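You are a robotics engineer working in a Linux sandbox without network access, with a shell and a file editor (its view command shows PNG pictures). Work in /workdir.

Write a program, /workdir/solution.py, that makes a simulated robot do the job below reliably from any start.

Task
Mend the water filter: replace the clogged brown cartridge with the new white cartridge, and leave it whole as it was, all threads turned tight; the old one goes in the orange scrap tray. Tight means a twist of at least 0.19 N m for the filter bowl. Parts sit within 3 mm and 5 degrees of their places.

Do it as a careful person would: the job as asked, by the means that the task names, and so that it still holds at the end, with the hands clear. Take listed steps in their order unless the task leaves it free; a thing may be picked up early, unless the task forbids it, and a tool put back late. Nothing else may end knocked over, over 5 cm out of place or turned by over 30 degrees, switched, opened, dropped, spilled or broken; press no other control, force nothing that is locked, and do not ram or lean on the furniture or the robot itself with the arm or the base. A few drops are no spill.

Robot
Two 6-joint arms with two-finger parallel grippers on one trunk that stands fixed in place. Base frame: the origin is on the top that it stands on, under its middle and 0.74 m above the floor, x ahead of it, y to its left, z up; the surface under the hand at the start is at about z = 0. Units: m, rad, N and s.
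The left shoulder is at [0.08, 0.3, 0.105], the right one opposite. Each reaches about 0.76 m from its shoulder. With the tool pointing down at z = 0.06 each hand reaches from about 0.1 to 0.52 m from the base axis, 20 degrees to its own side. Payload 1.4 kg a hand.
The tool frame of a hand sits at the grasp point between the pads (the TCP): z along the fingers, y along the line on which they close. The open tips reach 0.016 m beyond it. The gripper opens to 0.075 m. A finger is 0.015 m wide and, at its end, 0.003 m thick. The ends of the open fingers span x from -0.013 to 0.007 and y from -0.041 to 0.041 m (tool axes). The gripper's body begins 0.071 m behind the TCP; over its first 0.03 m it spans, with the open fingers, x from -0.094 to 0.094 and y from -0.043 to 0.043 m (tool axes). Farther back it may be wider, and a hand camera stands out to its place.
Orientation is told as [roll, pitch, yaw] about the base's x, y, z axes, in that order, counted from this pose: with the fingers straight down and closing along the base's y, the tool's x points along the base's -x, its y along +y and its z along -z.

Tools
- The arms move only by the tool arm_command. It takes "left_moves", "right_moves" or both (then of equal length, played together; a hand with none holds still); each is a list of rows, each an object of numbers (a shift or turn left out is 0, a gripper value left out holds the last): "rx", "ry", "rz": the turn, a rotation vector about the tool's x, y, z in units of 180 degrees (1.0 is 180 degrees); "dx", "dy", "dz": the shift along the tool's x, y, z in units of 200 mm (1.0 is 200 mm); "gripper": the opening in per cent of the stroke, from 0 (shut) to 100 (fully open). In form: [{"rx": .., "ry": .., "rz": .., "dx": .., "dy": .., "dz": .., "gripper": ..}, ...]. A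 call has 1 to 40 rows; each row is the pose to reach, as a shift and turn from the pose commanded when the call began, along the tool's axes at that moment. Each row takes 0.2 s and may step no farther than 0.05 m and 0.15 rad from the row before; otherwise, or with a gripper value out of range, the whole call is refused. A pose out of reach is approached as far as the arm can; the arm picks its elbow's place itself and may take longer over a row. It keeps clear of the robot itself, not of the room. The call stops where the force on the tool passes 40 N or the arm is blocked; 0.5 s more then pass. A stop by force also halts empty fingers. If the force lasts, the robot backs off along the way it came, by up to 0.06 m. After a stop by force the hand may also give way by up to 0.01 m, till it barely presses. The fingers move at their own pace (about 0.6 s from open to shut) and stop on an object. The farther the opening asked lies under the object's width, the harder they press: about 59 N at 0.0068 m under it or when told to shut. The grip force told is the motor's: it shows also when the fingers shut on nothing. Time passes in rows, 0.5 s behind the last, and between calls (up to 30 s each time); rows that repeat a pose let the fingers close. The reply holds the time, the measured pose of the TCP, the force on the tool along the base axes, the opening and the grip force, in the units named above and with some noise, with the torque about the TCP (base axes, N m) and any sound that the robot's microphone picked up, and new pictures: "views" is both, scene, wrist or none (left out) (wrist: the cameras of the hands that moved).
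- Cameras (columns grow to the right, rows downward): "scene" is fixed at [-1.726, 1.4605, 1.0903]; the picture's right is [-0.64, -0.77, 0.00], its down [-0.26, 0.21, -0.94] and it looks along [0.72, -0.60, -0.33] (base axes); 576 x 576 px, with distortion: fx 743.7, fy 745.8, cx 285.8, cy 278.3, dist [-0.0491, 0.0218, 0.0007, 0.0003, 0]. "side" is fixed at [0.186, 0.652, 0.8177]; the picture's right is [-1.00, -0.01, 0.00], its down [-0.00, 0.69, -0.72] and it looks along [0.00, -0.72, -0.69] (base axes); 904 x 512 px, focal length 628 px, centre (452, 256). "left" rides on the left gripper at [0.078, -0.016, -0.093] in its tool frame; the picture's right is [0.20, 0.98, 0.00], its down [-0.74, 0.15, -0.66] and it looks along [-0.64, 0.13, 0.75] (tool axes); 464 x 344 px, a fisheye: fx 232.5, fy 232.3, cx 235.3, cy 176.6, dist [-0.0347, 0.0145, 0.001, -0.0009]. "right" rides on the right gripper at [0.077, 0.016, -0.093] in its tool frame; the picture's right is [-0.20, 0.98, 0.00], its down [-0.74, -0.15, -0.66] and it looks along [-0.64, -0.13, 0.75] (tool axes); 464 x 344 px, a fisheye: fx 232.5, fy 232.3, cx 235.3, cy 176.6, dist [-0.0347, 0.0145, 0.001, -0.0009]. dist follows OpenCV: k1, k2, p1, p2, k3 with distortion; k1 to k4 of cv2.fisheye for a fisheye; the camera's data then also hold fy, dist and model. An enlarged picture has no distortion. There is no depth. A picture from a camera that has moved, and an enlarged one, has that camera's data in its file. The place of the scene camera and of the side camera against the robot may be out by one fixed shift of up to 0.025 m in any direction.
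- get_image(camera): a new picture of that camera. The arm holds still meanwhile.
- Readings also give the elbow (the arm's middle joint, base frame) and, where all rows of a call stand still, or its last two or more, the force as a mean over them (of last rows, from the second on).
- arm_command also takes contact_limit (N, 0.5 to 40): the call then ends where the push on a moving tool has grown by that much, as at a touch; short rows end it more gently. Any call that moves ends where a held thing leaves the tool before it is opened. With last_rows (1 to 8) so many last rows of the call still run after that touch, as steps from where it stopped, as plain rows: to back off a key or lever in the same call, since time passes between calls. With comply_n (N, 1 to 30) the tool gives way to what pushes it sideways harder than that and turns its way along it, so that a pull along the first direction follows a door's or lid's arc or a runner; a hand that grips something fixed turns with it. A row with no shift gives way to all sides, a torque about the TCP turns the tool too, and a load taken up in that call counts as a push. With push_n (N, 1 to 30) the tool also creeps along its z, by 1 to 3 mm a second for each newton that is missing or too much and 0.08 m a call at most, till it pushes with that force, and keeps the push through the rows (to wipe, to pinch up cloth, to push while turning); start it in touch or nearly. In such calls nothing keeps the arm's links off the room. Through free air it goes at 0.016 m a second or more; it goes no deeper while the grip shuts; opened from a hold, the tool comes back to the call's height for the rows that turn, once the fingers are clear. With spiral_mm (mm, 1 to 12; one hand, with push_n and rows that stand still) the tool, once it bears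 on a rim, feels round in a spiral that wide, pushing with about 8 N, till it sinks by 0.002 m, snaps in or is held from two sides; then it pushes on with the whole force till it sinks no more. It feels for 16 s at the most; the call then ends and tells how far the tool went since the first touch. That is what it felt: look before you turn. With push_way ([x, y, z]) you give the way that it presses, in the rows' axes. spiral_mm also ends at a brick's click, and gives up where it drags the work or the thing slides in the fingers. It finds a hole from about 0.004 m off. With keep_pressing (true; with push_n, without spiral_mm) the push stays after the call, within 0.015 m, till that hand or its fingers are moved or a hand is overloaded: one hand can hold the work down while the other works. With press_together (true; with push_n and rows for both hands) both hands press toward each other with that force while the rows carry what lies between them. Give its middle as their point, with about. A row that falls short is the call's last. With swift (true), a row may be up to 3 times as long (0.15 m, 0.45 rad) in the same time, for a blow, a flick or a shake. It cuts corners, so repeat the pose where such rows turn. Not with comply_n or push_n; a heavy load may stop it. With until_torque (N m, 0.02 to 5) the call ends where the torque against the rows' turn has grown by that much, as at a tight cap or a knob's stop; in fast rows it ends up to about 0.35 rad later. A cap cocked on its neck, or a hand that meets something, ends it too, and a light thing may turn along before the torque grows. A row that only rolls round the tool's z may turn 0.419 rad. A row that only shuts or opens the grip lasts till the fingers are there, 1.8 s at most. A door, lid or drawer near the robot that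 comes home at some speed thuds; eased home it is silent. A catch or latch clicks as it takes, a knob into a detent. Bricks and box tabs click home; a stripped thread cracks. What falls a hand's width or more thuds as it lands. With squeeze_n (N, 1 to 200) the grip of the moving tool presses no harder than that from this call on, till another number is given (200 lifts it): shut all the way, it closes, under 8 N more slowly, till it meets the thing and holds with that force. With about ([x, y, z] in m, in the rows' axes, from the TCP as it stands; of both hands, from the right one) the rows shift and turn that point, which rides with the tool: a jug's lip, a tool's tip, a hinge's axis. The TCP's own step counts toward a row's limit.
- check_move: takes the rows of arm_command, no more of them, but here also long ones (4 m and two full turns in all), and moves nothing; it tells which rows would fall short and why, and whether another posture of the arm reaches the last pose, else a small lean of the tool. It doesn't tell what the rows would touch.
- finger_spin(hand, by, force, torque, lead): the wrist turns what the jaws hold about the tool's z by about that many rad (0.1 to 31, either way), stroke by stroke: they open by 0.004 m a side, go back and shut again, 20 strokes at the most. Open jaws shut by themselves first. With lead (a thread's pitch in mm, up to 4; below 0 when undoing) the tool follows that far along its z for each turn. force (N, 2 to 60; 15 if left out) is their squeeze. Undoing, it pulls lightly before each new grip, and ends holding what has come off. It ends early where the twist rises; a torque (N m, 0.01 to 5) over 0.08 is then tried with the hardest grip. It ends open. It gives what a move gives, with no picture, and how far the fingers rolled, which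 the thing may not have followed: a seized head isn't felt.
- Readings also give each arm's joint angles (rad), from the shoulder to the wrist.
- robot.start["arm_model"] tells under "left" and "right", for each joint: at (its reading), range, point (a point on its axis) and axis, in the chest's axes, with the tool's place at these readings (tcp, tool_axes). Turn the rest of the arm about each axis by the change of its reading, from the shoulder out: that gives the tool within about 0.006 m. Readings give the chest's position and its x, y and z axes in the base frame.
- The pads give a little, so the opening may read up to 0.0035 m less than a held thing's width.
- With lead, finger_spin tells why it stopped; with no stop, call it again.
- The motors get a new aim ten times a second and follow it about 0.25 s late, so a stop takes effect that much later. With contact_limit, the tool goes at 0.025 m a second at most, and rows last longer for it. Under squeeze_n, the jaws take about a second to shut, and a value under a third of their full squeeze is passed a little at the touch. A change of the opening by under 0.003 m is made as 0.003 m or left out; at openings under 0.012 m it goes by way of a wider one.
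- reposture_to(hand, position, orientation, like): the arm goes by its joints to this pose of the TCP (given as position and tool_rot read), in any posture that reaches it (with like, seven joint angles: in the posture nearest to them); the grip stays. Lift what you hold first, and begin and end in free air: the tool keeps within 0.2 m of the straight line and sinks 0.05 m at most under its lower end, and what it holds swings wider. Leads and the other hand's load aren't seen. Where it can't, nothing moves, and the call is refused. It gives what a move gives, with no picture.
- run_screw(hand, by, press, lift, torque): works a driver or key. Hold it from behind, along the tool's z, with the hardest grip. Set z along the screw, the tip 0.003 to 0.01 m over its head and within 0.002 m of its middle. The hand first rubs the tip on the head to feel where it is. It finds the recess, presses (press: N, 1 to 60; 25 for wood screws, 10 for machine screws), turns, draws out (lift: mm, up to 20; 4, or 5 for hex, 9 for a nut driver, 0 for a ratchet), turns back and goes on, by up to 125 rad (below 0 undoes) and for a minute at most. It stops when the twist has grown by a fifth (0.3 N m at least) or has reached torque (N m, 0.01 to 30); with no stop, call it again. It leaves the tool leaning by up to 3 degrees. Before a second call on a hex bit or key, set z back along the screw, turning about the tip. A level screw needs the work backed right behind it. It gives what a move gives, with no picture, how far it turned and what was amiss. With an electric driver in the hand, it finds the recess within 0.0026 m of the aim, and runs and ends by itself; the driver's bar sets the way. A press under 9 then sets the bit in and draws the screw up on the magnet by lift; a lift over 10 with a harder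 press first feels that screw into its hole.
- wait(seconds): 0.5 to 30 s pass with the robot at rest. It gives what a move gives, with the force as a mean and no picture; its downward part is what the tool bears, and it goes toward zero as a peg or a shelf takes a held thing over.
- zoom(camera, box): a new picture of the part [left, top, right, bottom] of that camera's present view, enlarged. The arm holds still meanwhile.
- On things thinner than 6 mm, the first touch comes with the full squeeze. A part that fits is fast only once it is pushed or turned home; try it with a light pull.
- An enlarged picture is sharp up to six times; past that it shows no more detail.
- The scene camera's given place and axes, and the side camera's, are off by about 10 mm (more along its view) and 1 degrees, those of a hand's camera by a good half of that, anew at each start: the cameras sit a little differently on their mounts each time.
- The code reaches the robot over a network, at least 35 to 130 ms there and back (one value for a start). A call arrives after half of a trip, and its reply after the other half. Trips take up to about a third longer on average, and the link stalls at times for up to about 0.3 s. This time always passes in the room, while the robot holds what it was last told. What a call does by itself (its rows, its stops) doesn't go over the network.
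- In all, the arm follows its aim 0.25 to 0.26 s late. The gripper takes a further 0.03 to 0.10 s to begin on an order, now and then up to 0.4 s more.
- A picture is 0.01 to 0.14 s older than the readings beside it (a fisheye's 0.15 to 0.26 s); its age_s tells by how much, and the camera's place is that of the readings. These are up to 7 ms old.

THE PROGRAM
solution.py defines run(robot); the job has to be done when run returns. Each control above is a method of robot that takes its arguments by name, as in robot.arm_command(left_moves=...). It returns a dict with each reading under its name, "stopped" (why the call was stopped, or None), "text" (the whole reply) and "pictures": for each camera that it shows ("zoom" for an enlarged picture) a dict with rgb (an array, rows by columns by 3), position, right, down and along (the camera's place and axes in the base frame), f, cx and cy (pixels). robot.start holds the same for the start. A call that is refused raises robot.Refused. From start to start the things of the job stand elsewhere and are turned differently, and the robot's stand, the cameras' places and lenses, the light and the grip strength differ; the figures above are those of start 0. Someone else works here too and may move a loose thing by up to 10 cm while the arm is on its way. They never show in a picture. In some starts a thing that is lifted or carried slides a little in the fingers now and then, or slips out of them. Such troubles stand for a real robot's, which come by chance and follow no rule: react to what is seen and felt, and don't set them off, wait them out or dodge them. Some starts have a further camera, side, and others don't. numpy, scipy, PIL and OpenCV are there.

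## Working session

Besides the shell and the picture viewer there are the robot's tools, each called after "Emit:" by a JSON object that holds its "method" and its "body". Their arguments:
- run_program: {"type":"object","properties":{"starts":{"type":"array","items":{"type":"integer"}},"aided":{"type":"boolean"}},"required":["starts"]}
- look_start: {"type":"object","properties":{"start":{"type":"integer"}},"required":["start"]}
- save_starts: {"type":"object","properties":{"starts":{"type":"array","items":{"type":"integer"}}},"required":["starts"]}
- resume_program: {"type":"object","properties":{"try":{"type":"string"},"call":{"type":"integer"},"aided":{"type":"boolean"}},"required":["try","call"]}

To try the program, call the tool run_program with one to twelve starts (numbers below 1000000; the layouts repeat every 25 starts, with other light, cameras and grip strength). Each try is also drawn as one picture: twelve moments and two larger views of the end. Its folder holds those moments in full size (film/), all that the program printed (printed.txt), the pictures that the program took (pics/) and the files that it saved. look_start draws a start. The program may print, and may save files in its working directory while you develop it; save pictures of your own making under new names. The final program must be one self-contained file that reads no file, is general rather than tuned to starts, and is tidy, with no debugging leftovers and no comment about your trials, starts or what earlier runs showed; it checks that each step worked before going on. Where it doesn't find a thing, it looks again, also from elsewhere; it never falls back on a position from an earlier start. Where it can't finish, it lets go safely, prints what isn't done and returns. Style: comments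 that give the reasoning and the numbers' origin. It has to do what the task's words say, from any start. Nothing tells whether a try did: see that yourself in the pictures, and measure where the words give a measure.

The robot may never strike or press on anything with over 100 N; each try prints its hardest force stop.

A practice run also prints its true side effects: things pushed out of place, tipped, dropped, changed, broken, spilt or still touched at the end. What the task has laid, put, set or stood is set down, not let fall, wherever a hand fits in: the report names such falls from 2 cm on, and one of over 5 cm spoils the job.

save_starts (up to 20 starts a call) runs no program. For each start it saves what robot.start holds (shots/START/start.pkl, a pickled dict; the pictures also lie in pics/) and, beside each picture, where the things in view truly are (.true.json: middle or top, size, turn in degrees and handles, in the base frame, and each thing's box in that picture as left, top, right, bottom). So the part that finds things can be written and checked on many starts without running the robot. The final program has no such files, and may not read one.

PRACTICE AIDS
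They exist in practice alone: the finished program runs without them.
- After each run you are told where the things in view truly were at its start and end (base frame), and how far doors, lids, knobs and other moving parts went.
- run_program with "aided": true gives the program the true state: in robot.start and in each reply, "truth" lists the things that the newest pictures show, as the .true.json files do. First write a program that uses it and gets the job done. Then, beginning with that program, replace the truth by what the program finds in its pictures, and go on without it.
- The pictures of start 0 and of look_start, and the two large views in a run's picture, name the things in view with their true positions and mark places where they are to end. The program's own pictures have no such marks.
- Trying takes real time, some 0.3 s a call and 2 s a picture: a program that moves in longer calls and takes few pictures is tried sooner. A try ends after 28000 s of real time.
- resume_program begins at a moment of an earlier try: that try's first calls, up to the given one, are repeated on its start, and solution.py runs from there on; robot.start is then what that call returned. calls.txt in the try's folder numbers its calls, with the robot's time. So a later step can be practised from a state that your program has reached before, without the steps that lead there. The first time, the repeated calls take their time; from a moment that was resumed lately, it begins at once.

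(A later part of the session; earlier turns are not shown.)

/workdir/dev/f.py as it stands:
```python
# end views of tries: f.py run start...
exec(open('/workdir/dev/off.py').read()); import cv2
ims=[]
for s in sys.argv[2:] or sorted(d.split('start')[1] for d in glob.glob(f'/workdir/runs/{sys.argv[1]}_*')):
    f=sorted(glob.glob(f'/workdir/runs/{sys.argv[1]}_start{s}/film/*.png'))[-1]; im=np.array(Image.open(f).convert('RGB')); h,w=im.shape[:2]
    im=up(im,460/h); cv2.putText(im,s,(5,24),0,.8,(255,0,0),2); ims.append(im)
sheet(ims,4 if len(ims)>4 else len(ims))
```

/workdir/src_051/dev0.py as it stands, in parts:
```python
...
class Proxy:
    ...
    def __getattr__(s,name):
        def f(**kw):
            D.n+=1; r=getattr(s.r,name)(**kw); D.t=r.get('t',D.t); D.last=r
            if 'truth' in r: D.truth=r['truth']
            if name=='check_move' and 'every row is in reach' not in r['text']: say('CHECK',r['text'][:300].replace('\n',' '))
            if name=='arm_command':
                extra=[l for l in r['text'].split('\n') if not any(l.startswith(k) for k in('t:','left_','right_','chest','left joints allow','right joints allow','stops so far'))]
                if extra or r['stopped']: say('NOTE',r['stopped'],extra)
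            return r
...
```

```bash
cd /workdir; python3 dev/f.py 052; for s in 249 250 251 253 256 259 260; do echo $s; grep LOOK runs/052_start$s/dev.txt | tail -1 | cut -c1-300; done; grep -h "TROUBLE\|NOTE" runs/052_start*/dev.txt | cut -c1-220
```

```text
249
 323  453.3   LOOK r tray(208 -185 14 t0) whit(188 -45 16 t0) resi(471 -224 16 t0) mesh(471 -224 34 t0) brow(209 -186 38 t176) carb(471 -224 51 t0) top (471 -224 69 t0) bowl(408 -82 73 t0 y-16) mesh(325 452 330 t44)
250
 474  611.3   LOOK r tray(141 -470 14 t0) whit(151 68 16 t0) resi(411 165 16 t0) mesh(411 165 34 t0) brow(139 -472 38 t174) carb(411 165 51 t0) top (411 165 69 t0) bowl(297 50 73 t0 y-13) mesh(324 450 321 t41)
251
 461  670.3   LOOK l tray(380 -28 14 t0) whit(219 -140 16 t0) resi(520 -170 16 t0) brow(382 -28 30 t179) mesh(218 -140 34 t0) mesh(520 -170 34 t0) carb(520 -170 51 t0) top (520 -170 69 t0) bowl(521 -480 73 t0 y-107)
253
 476  606.5   LOOK r tray(219 -97 14 t0) whit(163 609 16 t0) resi(415 -310 16 t0) mesh(414 -311 34 t0) brow(218 -97 38 t177) carb(415 -310 51 t0) top (415 -310 69 t0) bowl(464 -108 73 t0 y-150) mesh(327 448 314 t40)
256
 296  445.8   LOOK r tray(249 -182 14 t0) whit(70 -84 16 t0) resi(270 389 16 t0) mesh(270 389 34 t0) brow(250 -183 38 t177) carb(271 388 51 t0) top (271 388 69 t0) bowl(261 221 73 t0 y143) mesh(328 447 323 t42)
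259
 419  525.4   LOOK r tray(174 -22 14 t0) whit(44 143 16 t0) resi(439 -199 16 t0) mesh(439 -200 34 t0) brow(174 -19 40 t175) carb(438 -200 51 t0) top (439 -200 69 t0) bowl(409 -36 73 t0 y-134) mesh(325 447 321 t42)
260
 336  453.9   LOOK r tray(203 -193 14 t0) whit(133 -60 16 t0) resi(266 -461 16 t0) mesh(266 -461 34 t0) brow(204 -191 36 t178) carb(266 -462 51 t0) top (266 -462 69 t0) bowl(413 -286 73 t0 y-46) mesh(321 452 327 t43)
 628  831.9   NOTE stopped in row 8 (right hand): the torque grew by the amount asked; the commanded pose is now the measured one ['stopped in row 8 (right hand): the torque grew by the amount asked; the commanded pose i
 635  839.2   NOTE stopped in row 3 (right hand): the torque grew by the amount asked; the commanded pose is now the measured one ['stopped in row 3 (right hand): the torque grew by the amount asked; the commanded pose i
   1    3.9   NOTE None ['head pan, tilt: [-0.665, 1.025]']
   3    8.3   NOTE None ['head pan, tilt: [-0.665, 1.025]']
   6   12.7   NOTE None ['head pan, tilt: [-0.665, 1.025]']
   9   21.1   NOTE None ['head pan, tilt: [-0.665, 1.025]']
  12   25.7   NOTE None ['head pan, tilt: [-0.665, 1.025]']
  15   29.9   NOTE None ['head pan, tilt: [-0.665, 1.025]']
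  18   38.9   NOTE None ['head pan, tilt: [-0.665, 1.025]']
  21   43.9   NOTE None ['head pan, tilt: [-0.665, 1.025]']
  23   49.5   NOTE None ['head pan, tilt: [-0.665, 1.025]']
  26   53.7   NOTE None ['head pan, tilt: [-0.665, 1.025]']
  29   62.6   NOTE None ['head pan, tilt: [-0.665, 1.025]']
  32   67.1   NOTE None ['head pan, tilt: [-0.665, 1.025]']
  35   71.6   NOTE None ['head pan, tilt: [-0.665, 1.025]']
  38   80.3   NOTE None ['head pan, tilt: [-0.665, 1.025]']
  41   85.4   NOTE None ['head pan, tilt: [-0.665, 1.025]']
  42   97.3   NOTE None ['head pan, tilt: [-0.665, 1.025]']
  44  104.0   NOTE None ['head pan, tilt: [-0.665, 1.025]']
  46  106.0    NOTE None ['head pan, tilt: [-0.665, 1.025]']
  48  107.9    NOTE None ['head pan, tilt: [-0.665, 1.025]']
  50  109.6    NOTE None ['head pan, tilt: [-0.665, 1.025]']
  52  110.7    NOTE None ['head pan, tilt: [-0.665, 1.025]']
  54  111.9    NOTE None ['head pan, tilt: [-0.665, 1.025]']
  56  114.5   NOTE None ['head pan, tilt: [-0.665, 1.025]']
  57  116.5   NOTE None ['head pan, tilt: [-0.665, 1.025]']
  58  117.2   NOTE None ['head pan, tilt: [-0.665, 1.025]']
  59  119.1   NOTE None ['head pan, tilt: [-0.665, 1.025]']
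  60  121.4   NOTE None ['head pan, tilt: [-0.665, 1.025]']
  62  122.6   NOTE None ['head pan, tilt: [-0.665, 1.025]']
  64  124.5   NOTE None ['head pan, tilt: [-0.665, 1.025]']
  65  126.5   NOTE None ['head pan, tilt: [-0.665, 1.025]']
  66  127.3   NOTE None ['head pan, tilt: [-0.665, 1.025]']
  67  128.3   NOTE None ['head pan, tilt: [-0.665, 1.025]']
  68  130.8   NOTE None ['head pan, tilt: [-0.665, 1.025]']
  70  132.6   NOTE None ['head pan, tilt: [-0.665, 1.025]']
  71  134.5   NOTE None ['head pan, tilt: [-0.665, 1.025]']
  72  135.3   NOTE None ['head pan, tilt: [-0.665, 1.025]']
  73  136.7   NOTE None ['head pan, tilt: [-0.665, 1.025]']
  74  139.1   NOTE None ['head pan, tilt: [-0.665, 1.025]']
  76  140.9   NOTE None ['head pan, tilt: [-0.665, 1.025]']
  77  142.9   NOTE None ['head pan, tilt: [-0.665, 1.025]']
  78  143.7   NOTE None ['head pan, tilt: [-0.665, 1.025]']
  79  144.6   NOTE None ['head pan, tilt: [-0.665, 1.025]']
  80  147.0   NOTE None ['head pan, tilt: [-0.665, 1.025]']
  82  149.0   NOTE None ['head pan, tilt: [-0.665, 1.025]']
  83  150.9   NOTE None ['head pan, tilt: [-0.665, 1.025]']
  84  151.7   NOTE None ['head pan, tilt: [-0.665, 1.025]']
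  85  153.1   NOTE None ['head pan, tilt: [-0.665, 1.025]']
  86  155.5   NOTE None ['head pan, tilt: [-0.665, 1.025]']
  88  157.3   NOTE None ['head pan, tilt: [-0.665, 1.025]']
  89  159.3   NOTE None ['head pan, tilt: [-0.665, 1.025]']
  90  160.0   NOTE None ['head pan, tilt: [-0.665, 1.025]']
  91  161.0   NOTE None ['head pan, tilt: [-0.665, 1.025]']
  92  163.4   NOTE None ['head pan, tilt: [-0.665, 1.025]']
  94  165.4   NOTE None ['head pan, tilt: [-0.665, 1.025]']
  95  167.4   NOTE None ['head pan, tilt: [-0.665, 1.025]']
  96  168.2   NOTE None ['head pan, tilt: [-0.665, 1.025]']
  97  169.6   NOTE None ['head pan, tilt: [-0.665, 1.025]']
  98  172.0   NOTE None ['head pan, tilt: [-0.665, 1.025]']
 100  173.9   NOTE None ['head pan, tilt: [-0.665, 1.025]']
 101  175.9   NOTE None ['head pan, tilt: [-0.665, 1.025]']
 102  176.9   NOTE None ['head pan, tilt: [-0.665, 1.025]']
 103  178.3   NOTE None ['head pan, tilt: [-0.665, 1.025]']
 104  180.7   NOTE None ['head pan, tilt: [-0.665, 1.025]']
 106  182.4   NOTE None ['head pan, tilt: [-0.665, 1.025]']
 107  184.4   NOTE None ['head pan, tilt: [-0.665, 1.025]']
 108  185.2   NOTE None ['head pan, tilt: [-0.665, 1.025]']
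 109  186.6   NOTE None ['head pan, tilt: [-0.665, 1.025]']
 110  189.0   NOTE None ['head pan, tilt: [-0.665, 1.025]']
 112  190.9   NOTE None ['head pan, tilt: [-0.665, 1.025]']
 113  193.0   NOTE None ['head pan, tilt: [-0.665, 1.025]']
 114  194.3   NOTE None ['head pan, tilt: [-0.665, 1.025]']
 115  195.3   NOTE None ['head pan, tilt: [-0.665, 1.025]']
 116  197.7   NOTE None ['head pan, tilt: [-0.665, 1.025]']
 118  199.4   NOTE None ['head pan, tilt: [-0.665, 1.025]']
 119  201.4   NOTE None ['head pan, tilt: [-0.665, 1.025]']
 120  202.4   NOTE None ['head pan, tilt: [-0.665, 1.025]']
 121  203.8   NOTE None ['head pan, tilt: [-0.665, 1.025]']
 122  206.2   NOTE None ['head pan, tilt: [-0.665, 1.025]']
 124  208.1   NOTE None ['head pan, tilt: [-0.665, 1.025]']
 125  210.1   NOTE None ['head pan, tilt: [-0.665, 1.025]']
 126  210.9   NOTE None ['head pan, tilt: [-0.665, 1.025]']
 127  212.3   NOTE None ['head pan, tilt: [-0.665, 1.025]']
 128  214.7   NOTE None ['head pan, tilt: [-0.665, 1.025]']
 130  216.6   NOTE None ['head pan, tilt: [-0.665, 1.025]']
 131  218.6   NOTE None ['head pan, tilt: [-0.665, 1.025]']
 132  219.4   NOTE None ['head pan, tilt: [-0.665, 1.025]']
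 133  220.8   NOTE None ['head pan, tilt: [-0.665, 1.025]']
 134  223.2   NOTE None ['head pan, tilt: [-0.665, 1.025]']
 136  225.0   NOTE None ['head pan, tilt: [-0.665, 1.025]']
 137  226.9   NOTE None ['head pan, tilt: [-0.665, 1.025]']
 138  227.7   NOTE None ['head pan, tilt: [-0.665, 1.025]']
 139  229.6   NOTE None ['head pan, tilt: [-0.665, 1.025]']
 140  231.9   NOTE None ['head pan, tilt: [-0.665, 1.025]']
 142  233.7   NOTE None ['head pan, tilt: [-0.665, 1.025]']
 143  235.7   NOTE None ['head pan, tilt: [-0.665, 1.025]']
 144  236.5   NOTE None ['head pan, tilt: [-0.665, 1.025]']
 145  237.4   NOTE None ['head pan, tilt: [-0.665, 1.025]']
 146  239.8   NOTE None ['head pan, tilt: [-0.665, 1.025]']
 148  241.6   NOTE None ['head pan, tilt: [-0.665, 1.025]']
 149  243.6   NOTE None ['head pan, tilt: [-0.665, 1.025]']
 150  244.4   NOTE None ['head pan, tilt: [-0.665, 1.025]']
 151  245.8   NOTE None ['head pan, tilt: [-0.665, 1.025]']
 152  248.2   NOTE None ['head pan, tilt: [-0.665, 1.025]']
 154  250.2   NOTE None ['head pan, tilt: [-0.665, 1.025]']
 155  252.1   NOTE None ['head pan, tilt: [-0.665, 1.025]']
 156  252.9   NOTE None ['head pan, tilt: [-0.665, 1.025]']
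 157  254.3   NOTE None ['head pan, tilt: [-0.665, 1.025]']
 158  256.7   NOTE None ['head pan, tilt: [-0.665, 1.025]']
 160  258.9   NOTE None ['head pan, tilt: [-0.665, 1.025]']
 161  260.9   NOTE None ['head pan, tilt: [-0.665, 1.025]']
 162  261.6   NOTE None ['head pan, tilt: [-0.665, 1.025]']
 163  263.5   NOTE None ['head pan, tilt: [-0.665, 1.025]']
 164  265.9   NOTE None ['head pan, tilt: [-0.665, 1.025]']
 166  267.8   NOTE None ['head pan, tilt: [-0.665, 1.025]']
 167  269.8   NOTE None ['head pan, tilt: [-0.665, 1.025]']
 168  270.6   NOTE None ['head pan, tilt: [-0.665, 1.025]']
 169  272.4   NOTE None ['head pan, tilt: [-0.665, 1.025]']
 170  274.8   NOTE None ['head pan, tilt: [-0.665, 1.025]']
 172  276.6   NOTE None ['head pan, tilt: [-0.665, 1.025]']
 173  278.6   NOTE None ['head pan, tilt: [-0.665, 1.025]']
 174  279.3   NOTE None ['head pan, tilt: [-0.665, 1.025]']
 175  280.3   NOTE None ['head pan, tilt: [-0.665, 1.025]']
 176  282.8   NOTE None ['head pan, tilt: [-0.665, 1.025]']
 178  284.8   NOTE None ['head pan, tilt: [-0.665, 1.025]']
 179  286.8   NOTE None ['head pan, tilt: [-0.665, 1.025]']
 180  287.6   NOTE None ['head pan, tilt: [-0.665, 1.025]']
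 181  289.0   NOTE None ['head pan, tilt: [-0.665, 1.025]']
 182  291.4   NOTE None ['head pan, tilt: [-0.665, 1.025]']
 184  293.1   NOTE None ['head pan, tilt: [-0.665, 1.025]']
 185  295.2   NOTE None ['head pan, tilt: [-0.665, 1.025]']
 186  296.0    NOTE None ['head pan, tilt: [-0.665, 1.025]']
 187  297.0    NOTE None ['head pan, tilt: [-0.665, 1.025]']
 188  298.2    NOTE None ['head pan, tilt: [-0.665, 1.025]']
 189  299.0   NOTE None ['head pan, tilt: [-0.665, 1.025]']
 190  300.4   NOTE None ['head pan, tilt: [-0.665, 1.025]']
 191  302.8   NOTE None ['head pan, tilt: [-0.665, 1.025]']
 193  304.7   NOTE None ['head pan, tilt: [-0.665, 1.025]']
 194  306.7   NOTE None ['head pan, tilt: [-0.665, 1.025]']
 195  307.5    NOTE None ['head pan, tilt: [-0.665, 1.025]']
 196  308.4    NOTE None ['head pan, tilt: [-0.665, 1.025]']
 197  309.4    NOTE None ['head pan, tilt: [-0.665, 1.025]']
 198  310.2   NOTE None ['head pan, tilt: [-0.665, 1.025]']
 199  311.2   NOTE None ['head pan, tilt: [-0.665, 1.025]']
 200  313.6   NOTE None ['head pan, tilt: [-0.665, 1.025]']
 202  314.7   NOTE None ['head pan, tilt: [-0.665, 1.025]']
 204  316.7   NOTE None ['head pan, tilt: [-0.665, 1.025]']
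 205  318.9   NOTE None ['head pan, tilt: [-0.665, 1.025]']
 206  319.6    NOTE None ['head pan, tilt: [-0.665, 1.025]']
 207  320.6    NOTE None ['head pan, tilt: [-0.665, 1.025]']
 208  321.6    NOTE None ['head pan, tilt: [-0.665, 1.025]']
 209  322.4   NOTE None ['head pan, tilt: [-0.665, 1.025]']
 210  323.8   NOTE None ['head pan, tilt: [-0.665, 1.025]']
 211  326.3   NOTE None ['head pan, tilt: [-0.665, 1.025]']
 213  328.1   NOTE None ['head pan, tilt: [-0.665, 1.025]']
 214  330.1   NOTE None ['head pan, tilt: [-0.665, 1.025]']
 215  330.8    NOTE None ['head pan, tilt: [-0.665, 1.025]']
 216  331.9    NOTE None ['head pan, tilt: [-0.665, 1.025]']
 217  332.9    NOTE None ['head pan, tilt: [-0.665, 1.025]']
 218  333.7   NOTE None ['head pan, tilt: [-0.665, 1.025]']
 219  334.7   NOTE None ['head pan, tilt: [-0.665, 1.025]']
 220  337.0   NOTE None ['head pan, tilt: [-0.665, 1.025]']
 222  338.2   NOTE None ['head pan, tilt: [-0.665, 1.025]']
 224  340.1   NOTE None ['head pan, tilt: [-0.665, 1.025]']
 225  342.1   NOTE None ['head pan, tilt: [-0.665, 1.025]']
 226  342.9    NOTE None ['head pan, tilt: [-0.665, 1.025]']
 227  344.1    NOTE None ['head pan, tilt: [-0.665, 1.025]']
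 228  345.3    NOTE None ['head pan, tilt: [-0.665, 1.025]']
 229  346.1   NOTE None ['head pan, tilt: [-0.665, 1.025]']
 230  347.1   NOTE None ['head pan, tilt: [-0.665, 1.025]']
 231  349.5   NOTE None ['head pan, tilt: [-0.665, 1.025]']
 233  351.2   NOTE None ['head pan, tilt: [-0.665, 1.025]']
 234  353.3   NOTE None ['head pan, tilt: [-0.665, 1.025]']
 235  354.1    NOTE None ['head pan, tilt: [-0.665, 1.025]']
 236  355.1    NOTE None ['head pan, tilt: [-0.665, 1.025]']
 237  356.2    NOTE None ['head pan, tilt: [-0.665, 1.025]']
 238  357.0    NOTE None ['head pan, tilt: [-0.665, 1.025]']
 239  358.5    NOTE None ['head pan, tilt: [-0.665, 1.025]']
 240  360.7    NOTE None ['head pan, tilt: [-0.665, 1.025]']
 241  361.6   NOTE None ['head pan, tilt: [-0.665, 1.025]']
 243  364.0   NOTE None ['head pan, tilt: [-0.665, 1.025]']
 245  365.2    NOTE None ['head pan, tilt: [-0.665, 1.025]']
 247  366.8    NOTE None ['head pan, tilt: [-0.665, 1.025]']
 249  368.7    NOTE None ['head pan, tilt: [-0.665, 1.025]']
 251  369.9    NOTE None ['head pan, tilt: [-0.665, 1.025]']
 253  371.3    NOTE None ['head pan, tilt: [-0.665, 1.025]']
 255  372.6   NOTE None ['head pan, tilt: [-0.665, 1.025]']
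 257  375.1   NOTE None ['head pan, tilt: [-0.665, 1.025]']
 259  376.5    NOTE None ['head pan, tilt: [-0.665, 1.025]']
 261  378.2    NOTE None ['head pan, tilt: [-0.665, 1.025]']
 263  379.9    NOTE None ['head pan, tilt: [-0.665, 1.025]']
 265  381.2    NOTE None ['head pan, tilt: [-0.665, 1.025]']
 267  382.4    NOTE None ['head pan, tilt: [-0.665, 1.025]']
 269  383.7    NOTE None ['head pan, tilt: [-0.665, 1.025]']
 271  384.9    NOTE None ['head pan, tilt: [-0.665, 1.025]']
 273  386.6    NOTE None ['head pan, tilt: [-0.665, 1.025]']
 275  388.2   NOTE None ['head pan, tilt: [-0.665, 1.025]']
 277  392.7   NOTE None ['head pan, tilt: [-0.665, 1.025]']
 279  393.9   NOTE None ['head pan, tilt: [-0.665, 1.025]']
 280  394.7    NOTE None ['head pan, tilt: [-0.665, 1.025]']
 281  395.5    NOTE None ['head pan, tilt: [-0.665, 1.025]']
 282  396.2    NOTE None ['head pan, tilt: [-0.665, 1.025]']
 283  397.0    NOTE None ['head pan, tilt: [-0.665, 1.025]']
 284  397.8    NOTE None ['head pan, tilt: [-0.665, 1.025]']
 285  398.6    NOTE None ['head pan, tilt: [-0.665, 1.025]']
 286  399.4    NOTE None ['head pan, tilt: [-0.665, 1.025]']
 287  400.2    NOTE None ['head pan, tilt: [-0.665, 1.025]']
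 288  400.9    NOTE None ['head pan, tilt: [-0.665, 1.025]']
 289  401.7    NOTE None ['head pan, tilt: [-0.665, 1.025]']
 290  402.5    NOTE None ['head pan, tilt: [-0.665, 1.025]']
 291  403.3    NOTE None ['head pan, tilt: [-0.665, 1.025]']
 292  404.1    NOTE None ['head pan, tilt: [-0.665, 1.025]']
 294  405.0    NOTE None ['head pan, tilt: [-0.665, 1.025]']
 295  406.4    NOTE None ['head pan, tilt: [-0.665, 1.025]']
 296  408.8    NOTE None ['head pan, tilt: [-0.665, 1.025]']
 298  409.8   NOTE None ['head pan, tilt: [-0.665, 1.025]']
 300  414.0   NOTE None ['head pan, tilt: [-0.665, 1.025]']
< truncated lines 234-1190 >
....223, 1.086]']
 400  506.0    NOTE None ['head pan, tilt: [0.223, 1.086]']
 402  507.1    NOTE None ['head pan, tilt: [0.223, 1.086]']
 404  508.2    NOTE None ['head pan, tilt: [0.223, 1.086]']
 406  509.3    NOTE None ['head pan, tilt: [0.223, 1.086]']
 408  510.9   NOTE None ['head pan, tilt: [0.223, 1.086]']
 409  512.2   NOTE None ['head pan, tilt: [0.223, 1.086]']
 411  516.0   NOTE None ['head pan, tilt: [0.223, 1.086]']
 412  516.7   NOTE None ['head pan, tilt: [0.223, 1.086]']
 413  518.0   NOTE None ['head pan, tilt: [0.223, 1.086]']
 414  519.3   NOTE None ['head pan, tilt: [0.223, 1.086]']
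 415  520.4   NOTE None ['head pan, tilt: [0.223, 1.086]']
 419  526.0   NOTE None ['head pan, tilt: [0.223, 1.086]']
 421  530.5   NOTE None ['head pan, tilt: [0.223, 1.086]']
 423  531.6   NOTE None ['head pan, tilt: [0.223, 1.086]']
 425  533.2   NOTE None ['head pan, tilt: [0.223, 1.086]']
 427  534.2    NOTE None ['head pan, tilt: [0.223, 1.086]']
 428  535.0    NOTE None ['head pan, tilt: [0.223, 1.086]']
 429  535.8    NOTE None ['head pan, tilt: [0.223, 1.086]']
 430  536.5    NOTE None ['head pan, tilt: [0.223, 1.086]']
 431  537.3    NOTE None ['head pan, tilt: [0.223, 1.086]']
 432  538.1    NOTE None ['head pan, tilt: [0.223, 1.086]']
 433  538.9    NOTE None ['head pan, tilt: [0.223, 1.086]']
 434  539.7    NOTE None ['head pan, tilt: [0.223, 1.086]']
 435  540.5    NOTE None ['head pan, tilt: [0.223, 1.086]']
 436  541.4    NOTE None ['head pan, tilt: [0.223, 1.086]']
 437  543.8    NOTE None ['head pan, tilt: [0.223, 1.086]']
 439  550.1   NOTE None ['head pan, tilt: [0.223, 1.086]']
 441  556.8   NOTE None ['head pan, tilt: [0.223, 1.086]']
 443  558.1    NOTE None ['head pan, tilt: [0.223, 1.086]']
 445  559.7    NOTE None ['head pan, tilt: [0.223, 1.086]']
 447  560.9    NOTE None ['head pan, tilt: [0.223, 1.086]']
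 449  563.3    NOTE None ['head pan, tilt: [0.223, 1.086]']
 450  564.6     NOTE None ['head pan, tilt: [0.223, 1.086]']
 451  565.4     NOTE None ['head pan, tilt: [0.223, 1.086]']
 452  566.1     NOTE None ['head pan, tilt: [0.223, 1.086]']
 453  566.9     NOTE None ['head pan, tilt: [0.223, 1.086]']
 454  567.7     NOTE None ['head pan, tilt: [0.223, 1.086]']
 455  568.5     NOTE None ['head pan, tilt: [0.223, 1.086]']
 456  569.2     NOTE None ['head pan, tilt: [0.223, 1.086]']
 457  570.0     NOTE None ['head pan, tilt: [0.223, 1.086]']
 458  570.8    NOTE None ['head pan, tilt: [0.223, 1.086]']
 459  572.2    NOTE None ['head pan, tilt: [0.223, 1.086]']
 460  574.0    NOTE None ['head pan, tilt: [0.223, 1.086]']
 462  575.0   NOTE None ['head pan, tilt: [0.223, 1.086]']
 464  576.6   NOTE None ['head pan, tilt: [0.223, 1.086]']
 466  577.8    NOTE None ['head pan, tilt: [0.223, 1.086]']
 468  579.4    NOTE None ['head pan, tilt: [0.223, 1.086]']
 470  580.9    NOTE None ['head pan, tilt: [0.223, 1.086]']
 472  581.9    NOTE None ['head pan, tilt: [0.223, 1.086]']
 474  583.0    NOTE None ['head pan, tilt: [0.223, 1.086]']
 476  585.0   NOTE None ['head pan, tilt: [0.223, 1.086]']
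 478  588.3   NOTE None ['head pan, tilt: [0.223, 1.086]']
 481  591.3   NOTE None ['head pan, tilt: [0.223, 1.086]']
 483  592.5    NOTE None ['head pan, tilt: [0.223, 1.086]']
 485  593.7    NOTE None ['head pan, tilt: [0.223, 1.086]']
 487  595.4    NOTE None ['head pan, tilt: [0.223, 1.086]']
 489  596.6    NOTE None ['head pan, tilt: [0.223, 1.086]']
 491  597.8    NOTE None ['head pan, tilt: [0.223, 1.086]']
 493  599.1    NOTE None ['head pan, tilt: [0.223, 1.086]']
 495  601.7    NOTE None ['head pan, tilt: [0.223, 1.086]']
 497  602.7    NOTE None ['head pan, tilt: [0.223, 1.086]']
 498  603.7    NOTE None ['head pan, tilt: [0.223, 1.086]']
 499  605.5    NOTE None ['head pan, tilt: [0.223, 1.086]']
 503  611.0   NOTE None ['head pan, tilt: [0.223, 1.086]']
 504  612.2   NOTE None ['head pan, tilt: [0.223, 1.086]']
 506  615.3   NOTE None ['head pan, tilt: [0.223, 1.086]']
 508  617.7    NOTE None ['head pan, tilt: [0.223, 1.086]']
 510  619.3    NOTE None ['head pan, tilt: [0.223, 1.086]']
 512  620.8    NOTE None ['head pan, tilt: [0.223, 1.086]']
 514  622.0    NOTE None ['head pan, tilt: [0.223, 1.086]']
 516  623.1    NOTE None ['head pan, tilt: [0.223, 1.086]']
 518  624.3    NOTE None ['head pan, tilt: [0.223, 1.086]']
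 520  625.6    NOTE None ['head pan, tilt: [0.223, 1.086]']
 522  626.7    NOTE None ['head pan, tilt: [0.223, 1.086]']
 524  627.8    NOTE None ['head pan, tilt: [0.223, 1.086]']
 526  629.7   NOTE None ['head pan, tilt: [0.223, 1.086]']
 528  633.2   NOTE None ['head pan, tilt: [0.223, 1.086]']
 531  648.5   NOTE None ['head pan, tilt: [0.223, 1.086]']
 533  649.9    NOTE None ['head pan, tilt: [0.223, 1.086]']
 535  651.6    NOTE None ['head pan, tilt: [0.223, 1.086]']
 537  652.8    NOTE None ['head pan, tilt: [0.223, 1.086]']
 539  654.1    NOTE None ['head pan, tilt: [0.223, 1.086]']
 541  655.3    NOTE None ['head pan, tilt: [0.223, 1.086]']
 543  658.2    NOTE None ['head pan, tilt: [0.223, 1.086]']
 545  659.2    NOTE None ['head pan, tilt: [0.223, 1.086]']
 546  660.2    NOTE None ['head pan, tilt: [0.223, 1.086]']
 547  663.4    NOTE None ['head pan, tilt: [0.223, 1.086]']
 550  664.9   NOTE None ['head pan, tilt: [0.223, 1.086]']
 552  669.8   NOTE None ['head pan, tilt: [0.223, 1.086]']
 554  671.2    NOTE None ['head pan, tilt: [0.223, 1.086]']
 556  672.9    NOTE None ['head pan, tilt: [0.223, 1.086]']
 558  674.5    NOTE None ['head pan, tilt: [0.223, 1.086]']
 560  676.0    NOTE None ['head pan, tilt: [0.223, 1.086]']
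 562  677.1    NOTE None ['head pan, tilt: [0.223, 1.086]']
 564  678.3    NOTE None ['head pan, tilt: [0.223, 1.086]']
 566  679.6   NOTE None ['head pan, tilt: [0.223, 1.086]']
 568  682.9   NOTE None ['head pan, tilt: [0.223, 1.086]']
 571  690.4   NOTE None ['head pan, tilt: [0.223, 1.086]']
 573  693.0    NOTE None ['head pan, tilt: [0.223, 1.086]']
 575  694.6    NOTE None ['head pan, tilt: [0.223, 1.086]']
 577  695.7    NOTE None ['head pan, tilt: [0.223, 1.086]']
 579  697.3    NOTE None ['head pan, tilt: [0.223, 1.086]']
 581  698.9    NOTE None ['head pan, tilt: [0.223, 1.086]']
 583  700.5    NOTE None ['head pan, tilt: [0.223, 1.086]']
 585  701.7    NOTE None ['head pan, tilt: [0.223, 1.086]']
 587  702.9    NOTE None ['head pan, tilt: [0.223, 1.086]']
 589  704.5    NOTE None ['head pan, tilt: [0.223, 1.086]']
 591  705.8    NOTE None ['head pan, tilt: [0.223, 1.086]']
 593  707.1    NOTE None ['head pan, tilt: [0.223, 1.086]']
 595  708.5    NOTE None ['head pan, tilt: [0.223, 1.086]']
 597  709.7    NOTE None ['head pan, tilt: [0.223, 1.086]']
 599  712.4    NOTE None ['head pan, tilt: [0.223, 1.086]']
 601  713.5    NOTE None ['head pan, tilt: [0.223, 1.086]']
 602  714.3    NOTE None ['head pan, tilt: [0.223, 1.086]']
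 603  716.9    NOTE None ['head pan, tilt: [0.223, 1.086]']
 605  717.9   NOTE None ['head pan, tilt: [0.223, 1.086]']
 607  721.3   NOTE None ['head pan, tilt: [0.223, 1.086]']
 609  722.7    NOTE None ['head pan, tilt: [0.223, 1.086]']
 611  724.6    NOTE None ['head pan, tilt: [0.223, 1.086]']
 613  725.8    NOTE None ['head pan, tilt: [0.223, 1.086]']
 615  727.3    NOTE None ['head pan, tilt: [0.223, 1.086]']
 617  730.0   NOTE None ['head pan, tilt: [0.223, 1.086]']
 618  730.8   NOTE None ['head pan, tilt: [0.223, 1.086]']
 619  736.8   NOTE None ['head pan, tilt: [0.223, 1.086]']
 620  737.6   NOTE None ['head pan, tilt: [0.223, 1.086]']
 621  738.6   NOTE None ['head pan, tilt: [0.223, 1.086]']
 622  742.2   NOTE None ['head pan, tilt: [0.223, 1.086]']
 624  743.3   NOTE None ['head pan, tilt: [0.223, 1.086]']
 626  745.2   NOTE None ['head pan, tilt: [0.223, 1.086]']
 627  746.0   NOTE None ['head pan, tilt: [0.223, 1.086]']
 628  752.0   NOTE None ['head pan, tilt: [0.223, 1.086]']
 629  752.8   NOTE None ['head pan, tilt: [0.223, 1.086]']
 630  754.6   NOTE None ['head pan, tilt: [0.223, 1.086]']
 631  758.3   NOTE None ['head pan, tilt: [0.223, 1.086]']
 633  760.0   NOTE None ['head pan, tilt: [0.223, 1.086]']
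 634  760.8   NOTE None ['head pan, tilt: [0.223, 1.086]']
 635  766.9   NOTE None ['head pan, tilt: [0.223, 1.086]']
 636  767.7   NOTE None ['head pan, tilt: [0.223, 1.086]']
 637  769.1   NOTE None ['head pan, tilt: [0.223, 1.086]']
 638  772.7   NOTE None ['head pan, tilt: [0.223, 1.086]']
 640  774.4   NOTE None ['head pan, tilt: [0.223, 1.086]']
 641  775.2   NOTE None ['head pan, tilt: [0.223, 1.086]']
 642  781.3   NOTE None ['head pan, tilt: [0.223, 1.086]']
 643  782.3   NOTE None ['head pan, tilt: [0.223, 1.086]']
 644  783.2   NOTE None ['head pan, tilt: [0.223, 1.086]']
 645  786.9   NOTE None ['head pan, tilt: [0.223, 1.086]']
 647  788.6   NOTE None ['head pan, tilt: [0.223, 1.086]']
 648  789.4   NOTE None ['head pan, tilt: [0.223, 1.086]']
 649  795.4   NOTE None ['head pan, tilt: [0.223, 1.086]']
 650  796.2   NOTE None ['head pan, tilt: [0.223, 1.086]']
 651  797.6   NOTE None ['head pan, tilt: [0.223, 1.086]']
 652  801.3   NOTE None ['head pan, tilt: [0.223, 1.086]']
 654  803.0   NOTE None ['head pan, tilt: [0.223, 1.086]']
 655  803.9   NOTE None ['head pan, tilt: [0.223, 1.086]']
 656  809.9   NOTE None ['head pan, tilt: [0.223, 1.086]']
 657  810.6   NOTE None ['head pan, tilt: [0.223, 1.086]']
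 658  812.5   NOTE None ['head pan, tilt: [0.223, 1.086]']
 659  816.0   NOTE None ['head pan, tilt: [0.223, 1.086]']
 661  817.8   NOTE None ['head pan, tilt: [0.223, 1.086]']
 662  818.5   NOTE None ['head pan, tilt: [0.223, 1.086]']
 663  824.8   NOTE None ['head pan, tilt: [0.223, 1.086]']
 664  825.5   NOTE None ['head pan, tilt: [0.223, 1.086]']
 665  826.9   NOTE None ['head pan, tilt: [0.223, 1.086]']
 666  830.5   NOTE None ['head pan, tilt: [0.223, 1.086]']
 668  832.4   NOTE None ['head pan, tilt: [0.223, 1.086]']
 669  833.2   NOTE None ['head pan, tilt: [0.223, 1.086]']
 670  839.2   NOTE None ['head pan, tilt: [0.223, 1.086]']
 671  840.0   NOTE None ['head pan, tilt: [0.223, 1.086]']
 672  841.0   NOTE None ['head pan, tilt: [0.223, 1.086]']
 673  844.5   NOTE None ['head pan, tilt: [0.223, 1.086]']
 675  846.3   NOTE None ['head pan, tilt: [0.223, 1.086]']
 676  847.1   NOTE None ['head pan, tilt: [0.223, 1.086]']
 677  853.1   NOTE None ['head pan, tilt: [0.223, 1.086]']
 678  853.9   NOTE None ['head pan, tilt: [0.223, 1.086]']
 679  855.3   NOTE None ['head pan, tilt: [0.223, 1.086]']
 680  859.0   NOTE None ['head pan, tilt: [0.223, 1.086]']
 682  860.7   NOTE None ['head pan, tilt: [0.223, 1.086]']
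 683  861.5   NOTE None ['head pan, tilt: [0.223, 1.086]']
 684  867.5   NOTE None ['head pan, tilt: [0.223, 1.086]']
 685  868.3   NOTE None ['head pan, tilt: [0.223, 1.086]']
 686  869.6   NOTE None ['head pan, tilt: [0.223, 1.086]']
 687  873.3   NOTE None ['head pan, tilt: [0.223, 1.086]']
 689  875.0   NOTE None ['head pan, tilt: [0.223, 1.086]']
 690  875.8   NOTE None ['head pan, tilt: [0.223, 1.086]']
 691  881.8   NOTE None ['head pan, tilt: [0.223, 1.086]']
 692  882.6   NOTE None ['head pan, tilt: [0.223, 1.086]']
 693  884.0   NOTE None ['head pan, tilt: [0.223, 1.086]']
 694  887.6   NOTE None ['head pan, tilt: [0.223, 1.086]']
 696  888.7   NOTE None ['head pan, tilt: [0.223, 1.086]']
 698  889.9   NOTE None ['head pan, tilt: [0.223, 1.086]']
 700  891.6   NOTE None ['head pan, tilt: [0.223, 1.086]']
 701  892.5   NOTE None ['head pan, tilt: [0.223, 1.086]']
 702  898.5   NOTE None ['head pan, tilt: [0.223, 1.086]']
 703  899.3   NOTE None ['head pan, tilt: [0.223, 1.086]']
 704  900.7   NOTE None ['head pan, tilt: [0.223, 1.086]']
 705  904.3   NOTE None ['head pan, tilt: [0.223, 1.086]']
 707  905.4   NOTE None ['head pan, tilt: [0.223, 1.086]']
 709  907.1   NOTE None ['head pan, tilt: [0.223, 1.086]']
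 710  907.9   NOTE None ['head pan, tilt: [0.223, 1.086]']
 711  911.3   NOTE stopped in row 9 (right hand): the torque grew by the amount asked; the commanded pose is now the measured one ['head pan, tilt: [0.223, 1.086]', 'stopped in row 9 (right hand): the torque grew by the 
 712  912.1   NOTE None ['head pan, tilt: [0.223, 1.086]']
 713  913.1   NOTE None ['head pan, tilt: [0.223, 1.086]']
 714  914.8   NOTE None ['head pan, tilt: [0.223, 1.086]']
 716  916.6   NOTE None ['head pan, tilt: [0.223, 1.086]']
 717  917.4   NOTE None ['head pan, tilt: [0.223, 1.086]']
 718  919.2   NOTE stopped in row 4 (right hand): the torque grew by the amount asked; the commanded pose is now the measured one ['head pan, tilt: [0.223, 1.086]', 'stopped in row 4 (right hand): the torque grew by the 
 719  920.3    NOTE None ['head pan, tilt: [0.223, 1.086]']
 720  921.1    NOTE None ['head pan, tilt: [0.223, 1.086]']
 721  922.1    NOTE None ['head pan, tilt: [0.223, 1.086]']
 722  924.3    NOTE None ['head pan, tilt: [0.223, 1.086]']
 724  931.4  NOTE None ['head pan, tilt: [0.223, 1.086]']
 551  814.0   NOTE stopped in row 5 (left hand): the torque grew by the amount asked; the commanded pose is now the measured one ['stopped in row 5 (left hand): the torque grew by the amount asked; the commanded pose is 
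 353  444.9   ! TROUBLE the white cartridge stands 0.037 m from where it was seen
 475  596.7   ! TROUBLE the white cartridge stands 0.027 m from where it was seen
 870 1040.9   NOTE stopped in row 14 (left hand): the torque grew by the amount asked; the commanded pose is now the measured one ['stopped in row 14 (left hand): the torque grew by the amount asked; the commanded pose i
 877 1048.6   NOTE stopped in row 4 (left hand): the torque grew by the amount asked; the commanded pose is now the measured one ['stopped in row 4 (left hand): the torque grew by the amount asked; the commanded pose is 
 792  922.3   NOTE stopped in row 14 (right hand): the torque grew by the amount asked; the commanded pose is now the measured one ['stopped in row 14 (right hand): the torque grew by the amount asked; the commanded pose
 799  929.9   NOTE stopped in row 4 (right hand): the torque grew by the amount asked; the commanded pose is now the measured one ['stopped in row 4 (right hand): the torque grew by the amount asked; the commanded pose i
 550  653.9    ! TROUBLE the right hand stays 0.0027 m off its place at the filter
 550  653.9   ! TROUBLE the right hand stays 0.0027 m off its place at the filter
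 823  995.5   NOTE stopped in row 5 (right hand): the torque grew by the amount asked; the commanded pose is now the measured one ['stopped in row 5 (right hand): the torque grew by the amount asked; the commanded pose i
 720  902.4   NOTE stopped in row 13 (right hand): the torque grew by the amount asked; the commanded pose is now the measured one ['stopped in row 13 (right hand): the torque grew by the amount asked; the commanded pose
 727  910.1   NOTE stopped in row 3 (right hand): the torque grew by the amount asked; the commanded pose is now the measured one ['stopped in row 3 (right hand): the torque grew by the amount asked; the commanded pose i
```

View /workdir/pics/m.png

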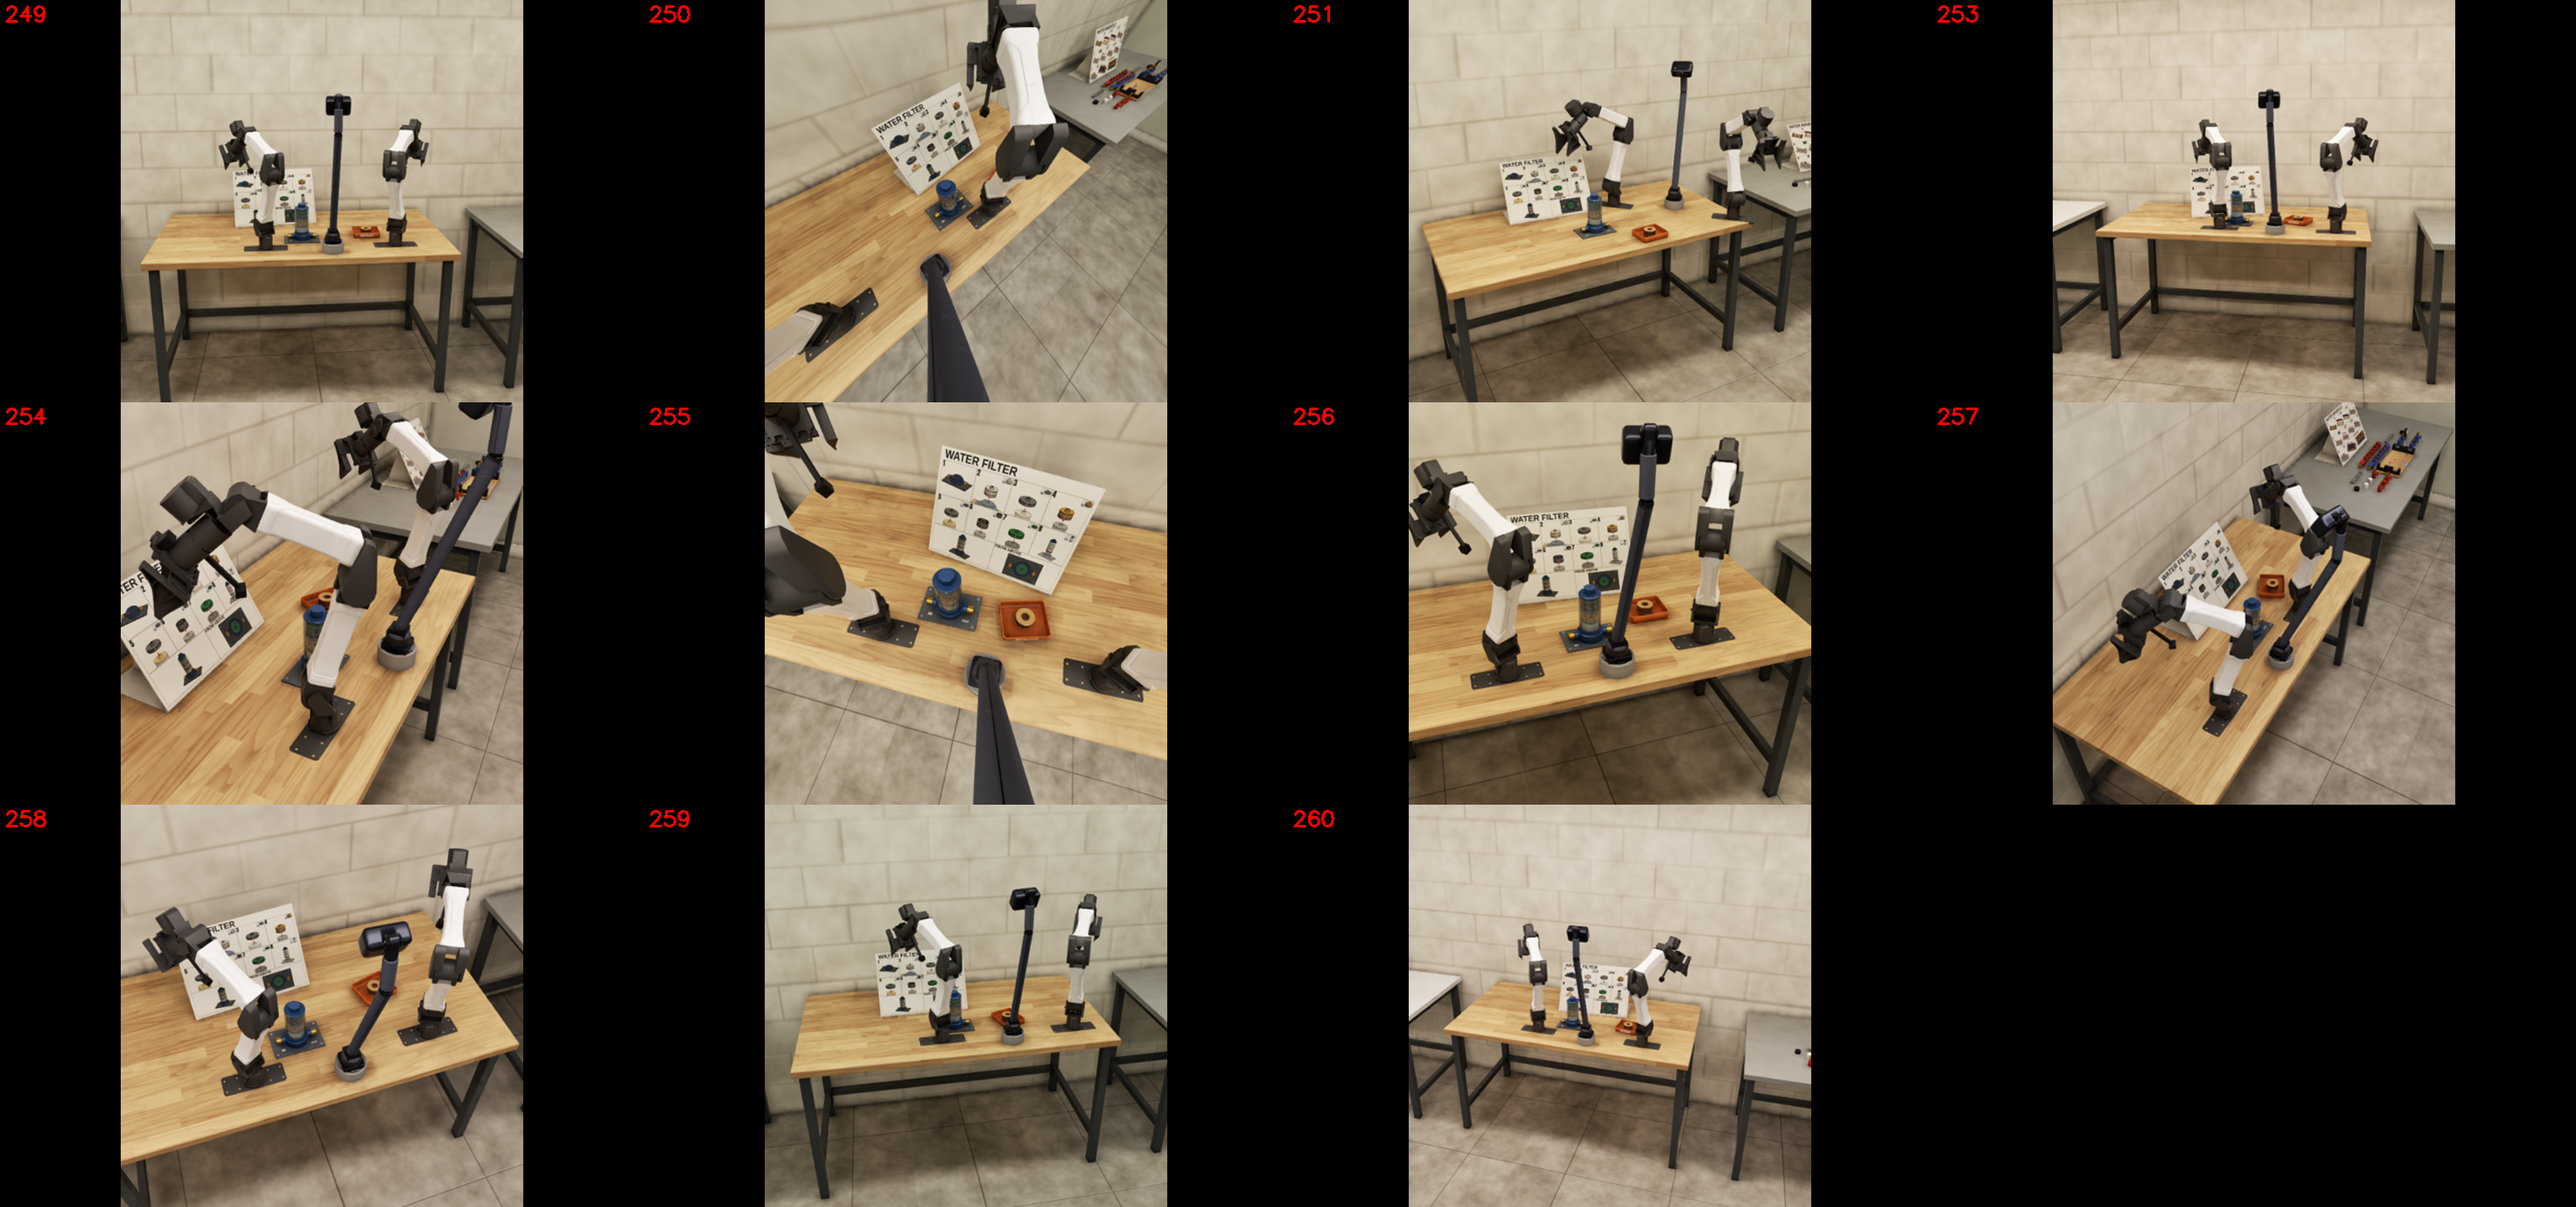

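```bash
cd /workdir; sed -i "s/'stops so far'))\]/'stops so far','head pan'))]/" src/dev0.py; for f in runs/052*/dev.txt; do sed -i "/NOTE None \['head pan[^']*'\]$/d" $f; done; grep -n "STEP\|TROUBLE\|thud" runs/052_start251/dev.txt | cut -c1-170
```

```text
19:  41   87.8  STEP ['bas+bro+low+res+upp+car+str+bow', 'whi'] [None, None]
168: 156  284.8  STEP ['bas+bro+low+res+upp+car+str+bow', 'whi'] [None, None]
231: 185  311.6  STEP ['bas+bro+low+res+upp+car+str', 'whi'] [None, 'bow']
269: 213  339.2  STEP ['bas+bro+low+res+upp+car+str', 'whi', 'bow'] [None, None]
308: 235  361.7  STEP ['bas+bro+low', 'whi', 'bow'] [None, 'res+upp+car+str']
346: 263  388.4  STEP ['bas+bro+low', 'whi', 'bow', 'res+upp+car+str'] [None, None]
378: 279  403.7  STEP ['bas', 'whi', 'bow', 'res+upp+car+str'] [None, 'bro+low']
445: 313  441.9   ! TROUBLE the brown cartridge didn't come away in the other hand
450: 315  443.8    NOTE None ['heard: thud', 'hardest press of base, trunk or arm so far: 91 N']
454: 316  446.3  STEP ['bas', 'whi', 'bow', 'res+upp+car+str'] [None, 'bro+low']
476: 325  459.5   ! TROUBLE the brown cartridge has fallen off the mesh
514: 368  537.9  STEP ['bas', 'whi', 'bow', 'res+upp+car+str', 'bro'] [None, 'low']
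578: 392  563.2  STEP ['bas', 'whi+low', 'bow', 'res+upp+car+str', 'bro'] [None, None]
594: 396  566.7   ! TROUBLE the brown cartridge isn't in sight
627: 438  641.3  STEP ['bas', 'whi+low', 'bow', 'res+upp+car+str', 'bro'] [None, None]
643: 442  650.2   ! TROUBLE the brown cartridge stands 0.038 m from where it was seen
645: 442  650.2  STEP ['bas', 'whi+low', 'bow', 'res+upp+car+str', 'bro'] [None, None]
680: 454  663.1  STEP ['bas', 'whi+low', 'bow', 'res+upp+car+str'] ['bro', None]
720: 469  679.1  STEP ['bas', 'whi+low', 'bow', 'res+upp+car+str'] [None, None]
754: 487  701.9  STEP ['bas', 'bow', 'res+upp+car+str'] [None, 'whi+low']
818: 511  723.1  STEP ['bas+whi+low', 'bow', 'res+upp+car+str'] [None, None]
860: 535  744.9  STEP ['bas+whi+low', 'bow'] [None, 'res+upp+car+str']
909: 553  762.9  STEP ['bas+whi+low+res+upp+car+str', 'bow'] [None, None]
952: 575  785.0   ! TROUBLE the bowl didn't come up
961: 578  789.4  STEP ['bas+whi+low+res+upp+car+str', 'bow'] [None, None]
1009: 606  811.6  STEP ['bas+whi+low+res+upp+car+str'] [None, 'bow']
1110: 641  847.5  STEP ['bas+whi+low+res+upp+car+str+bow'] [None, None]
```

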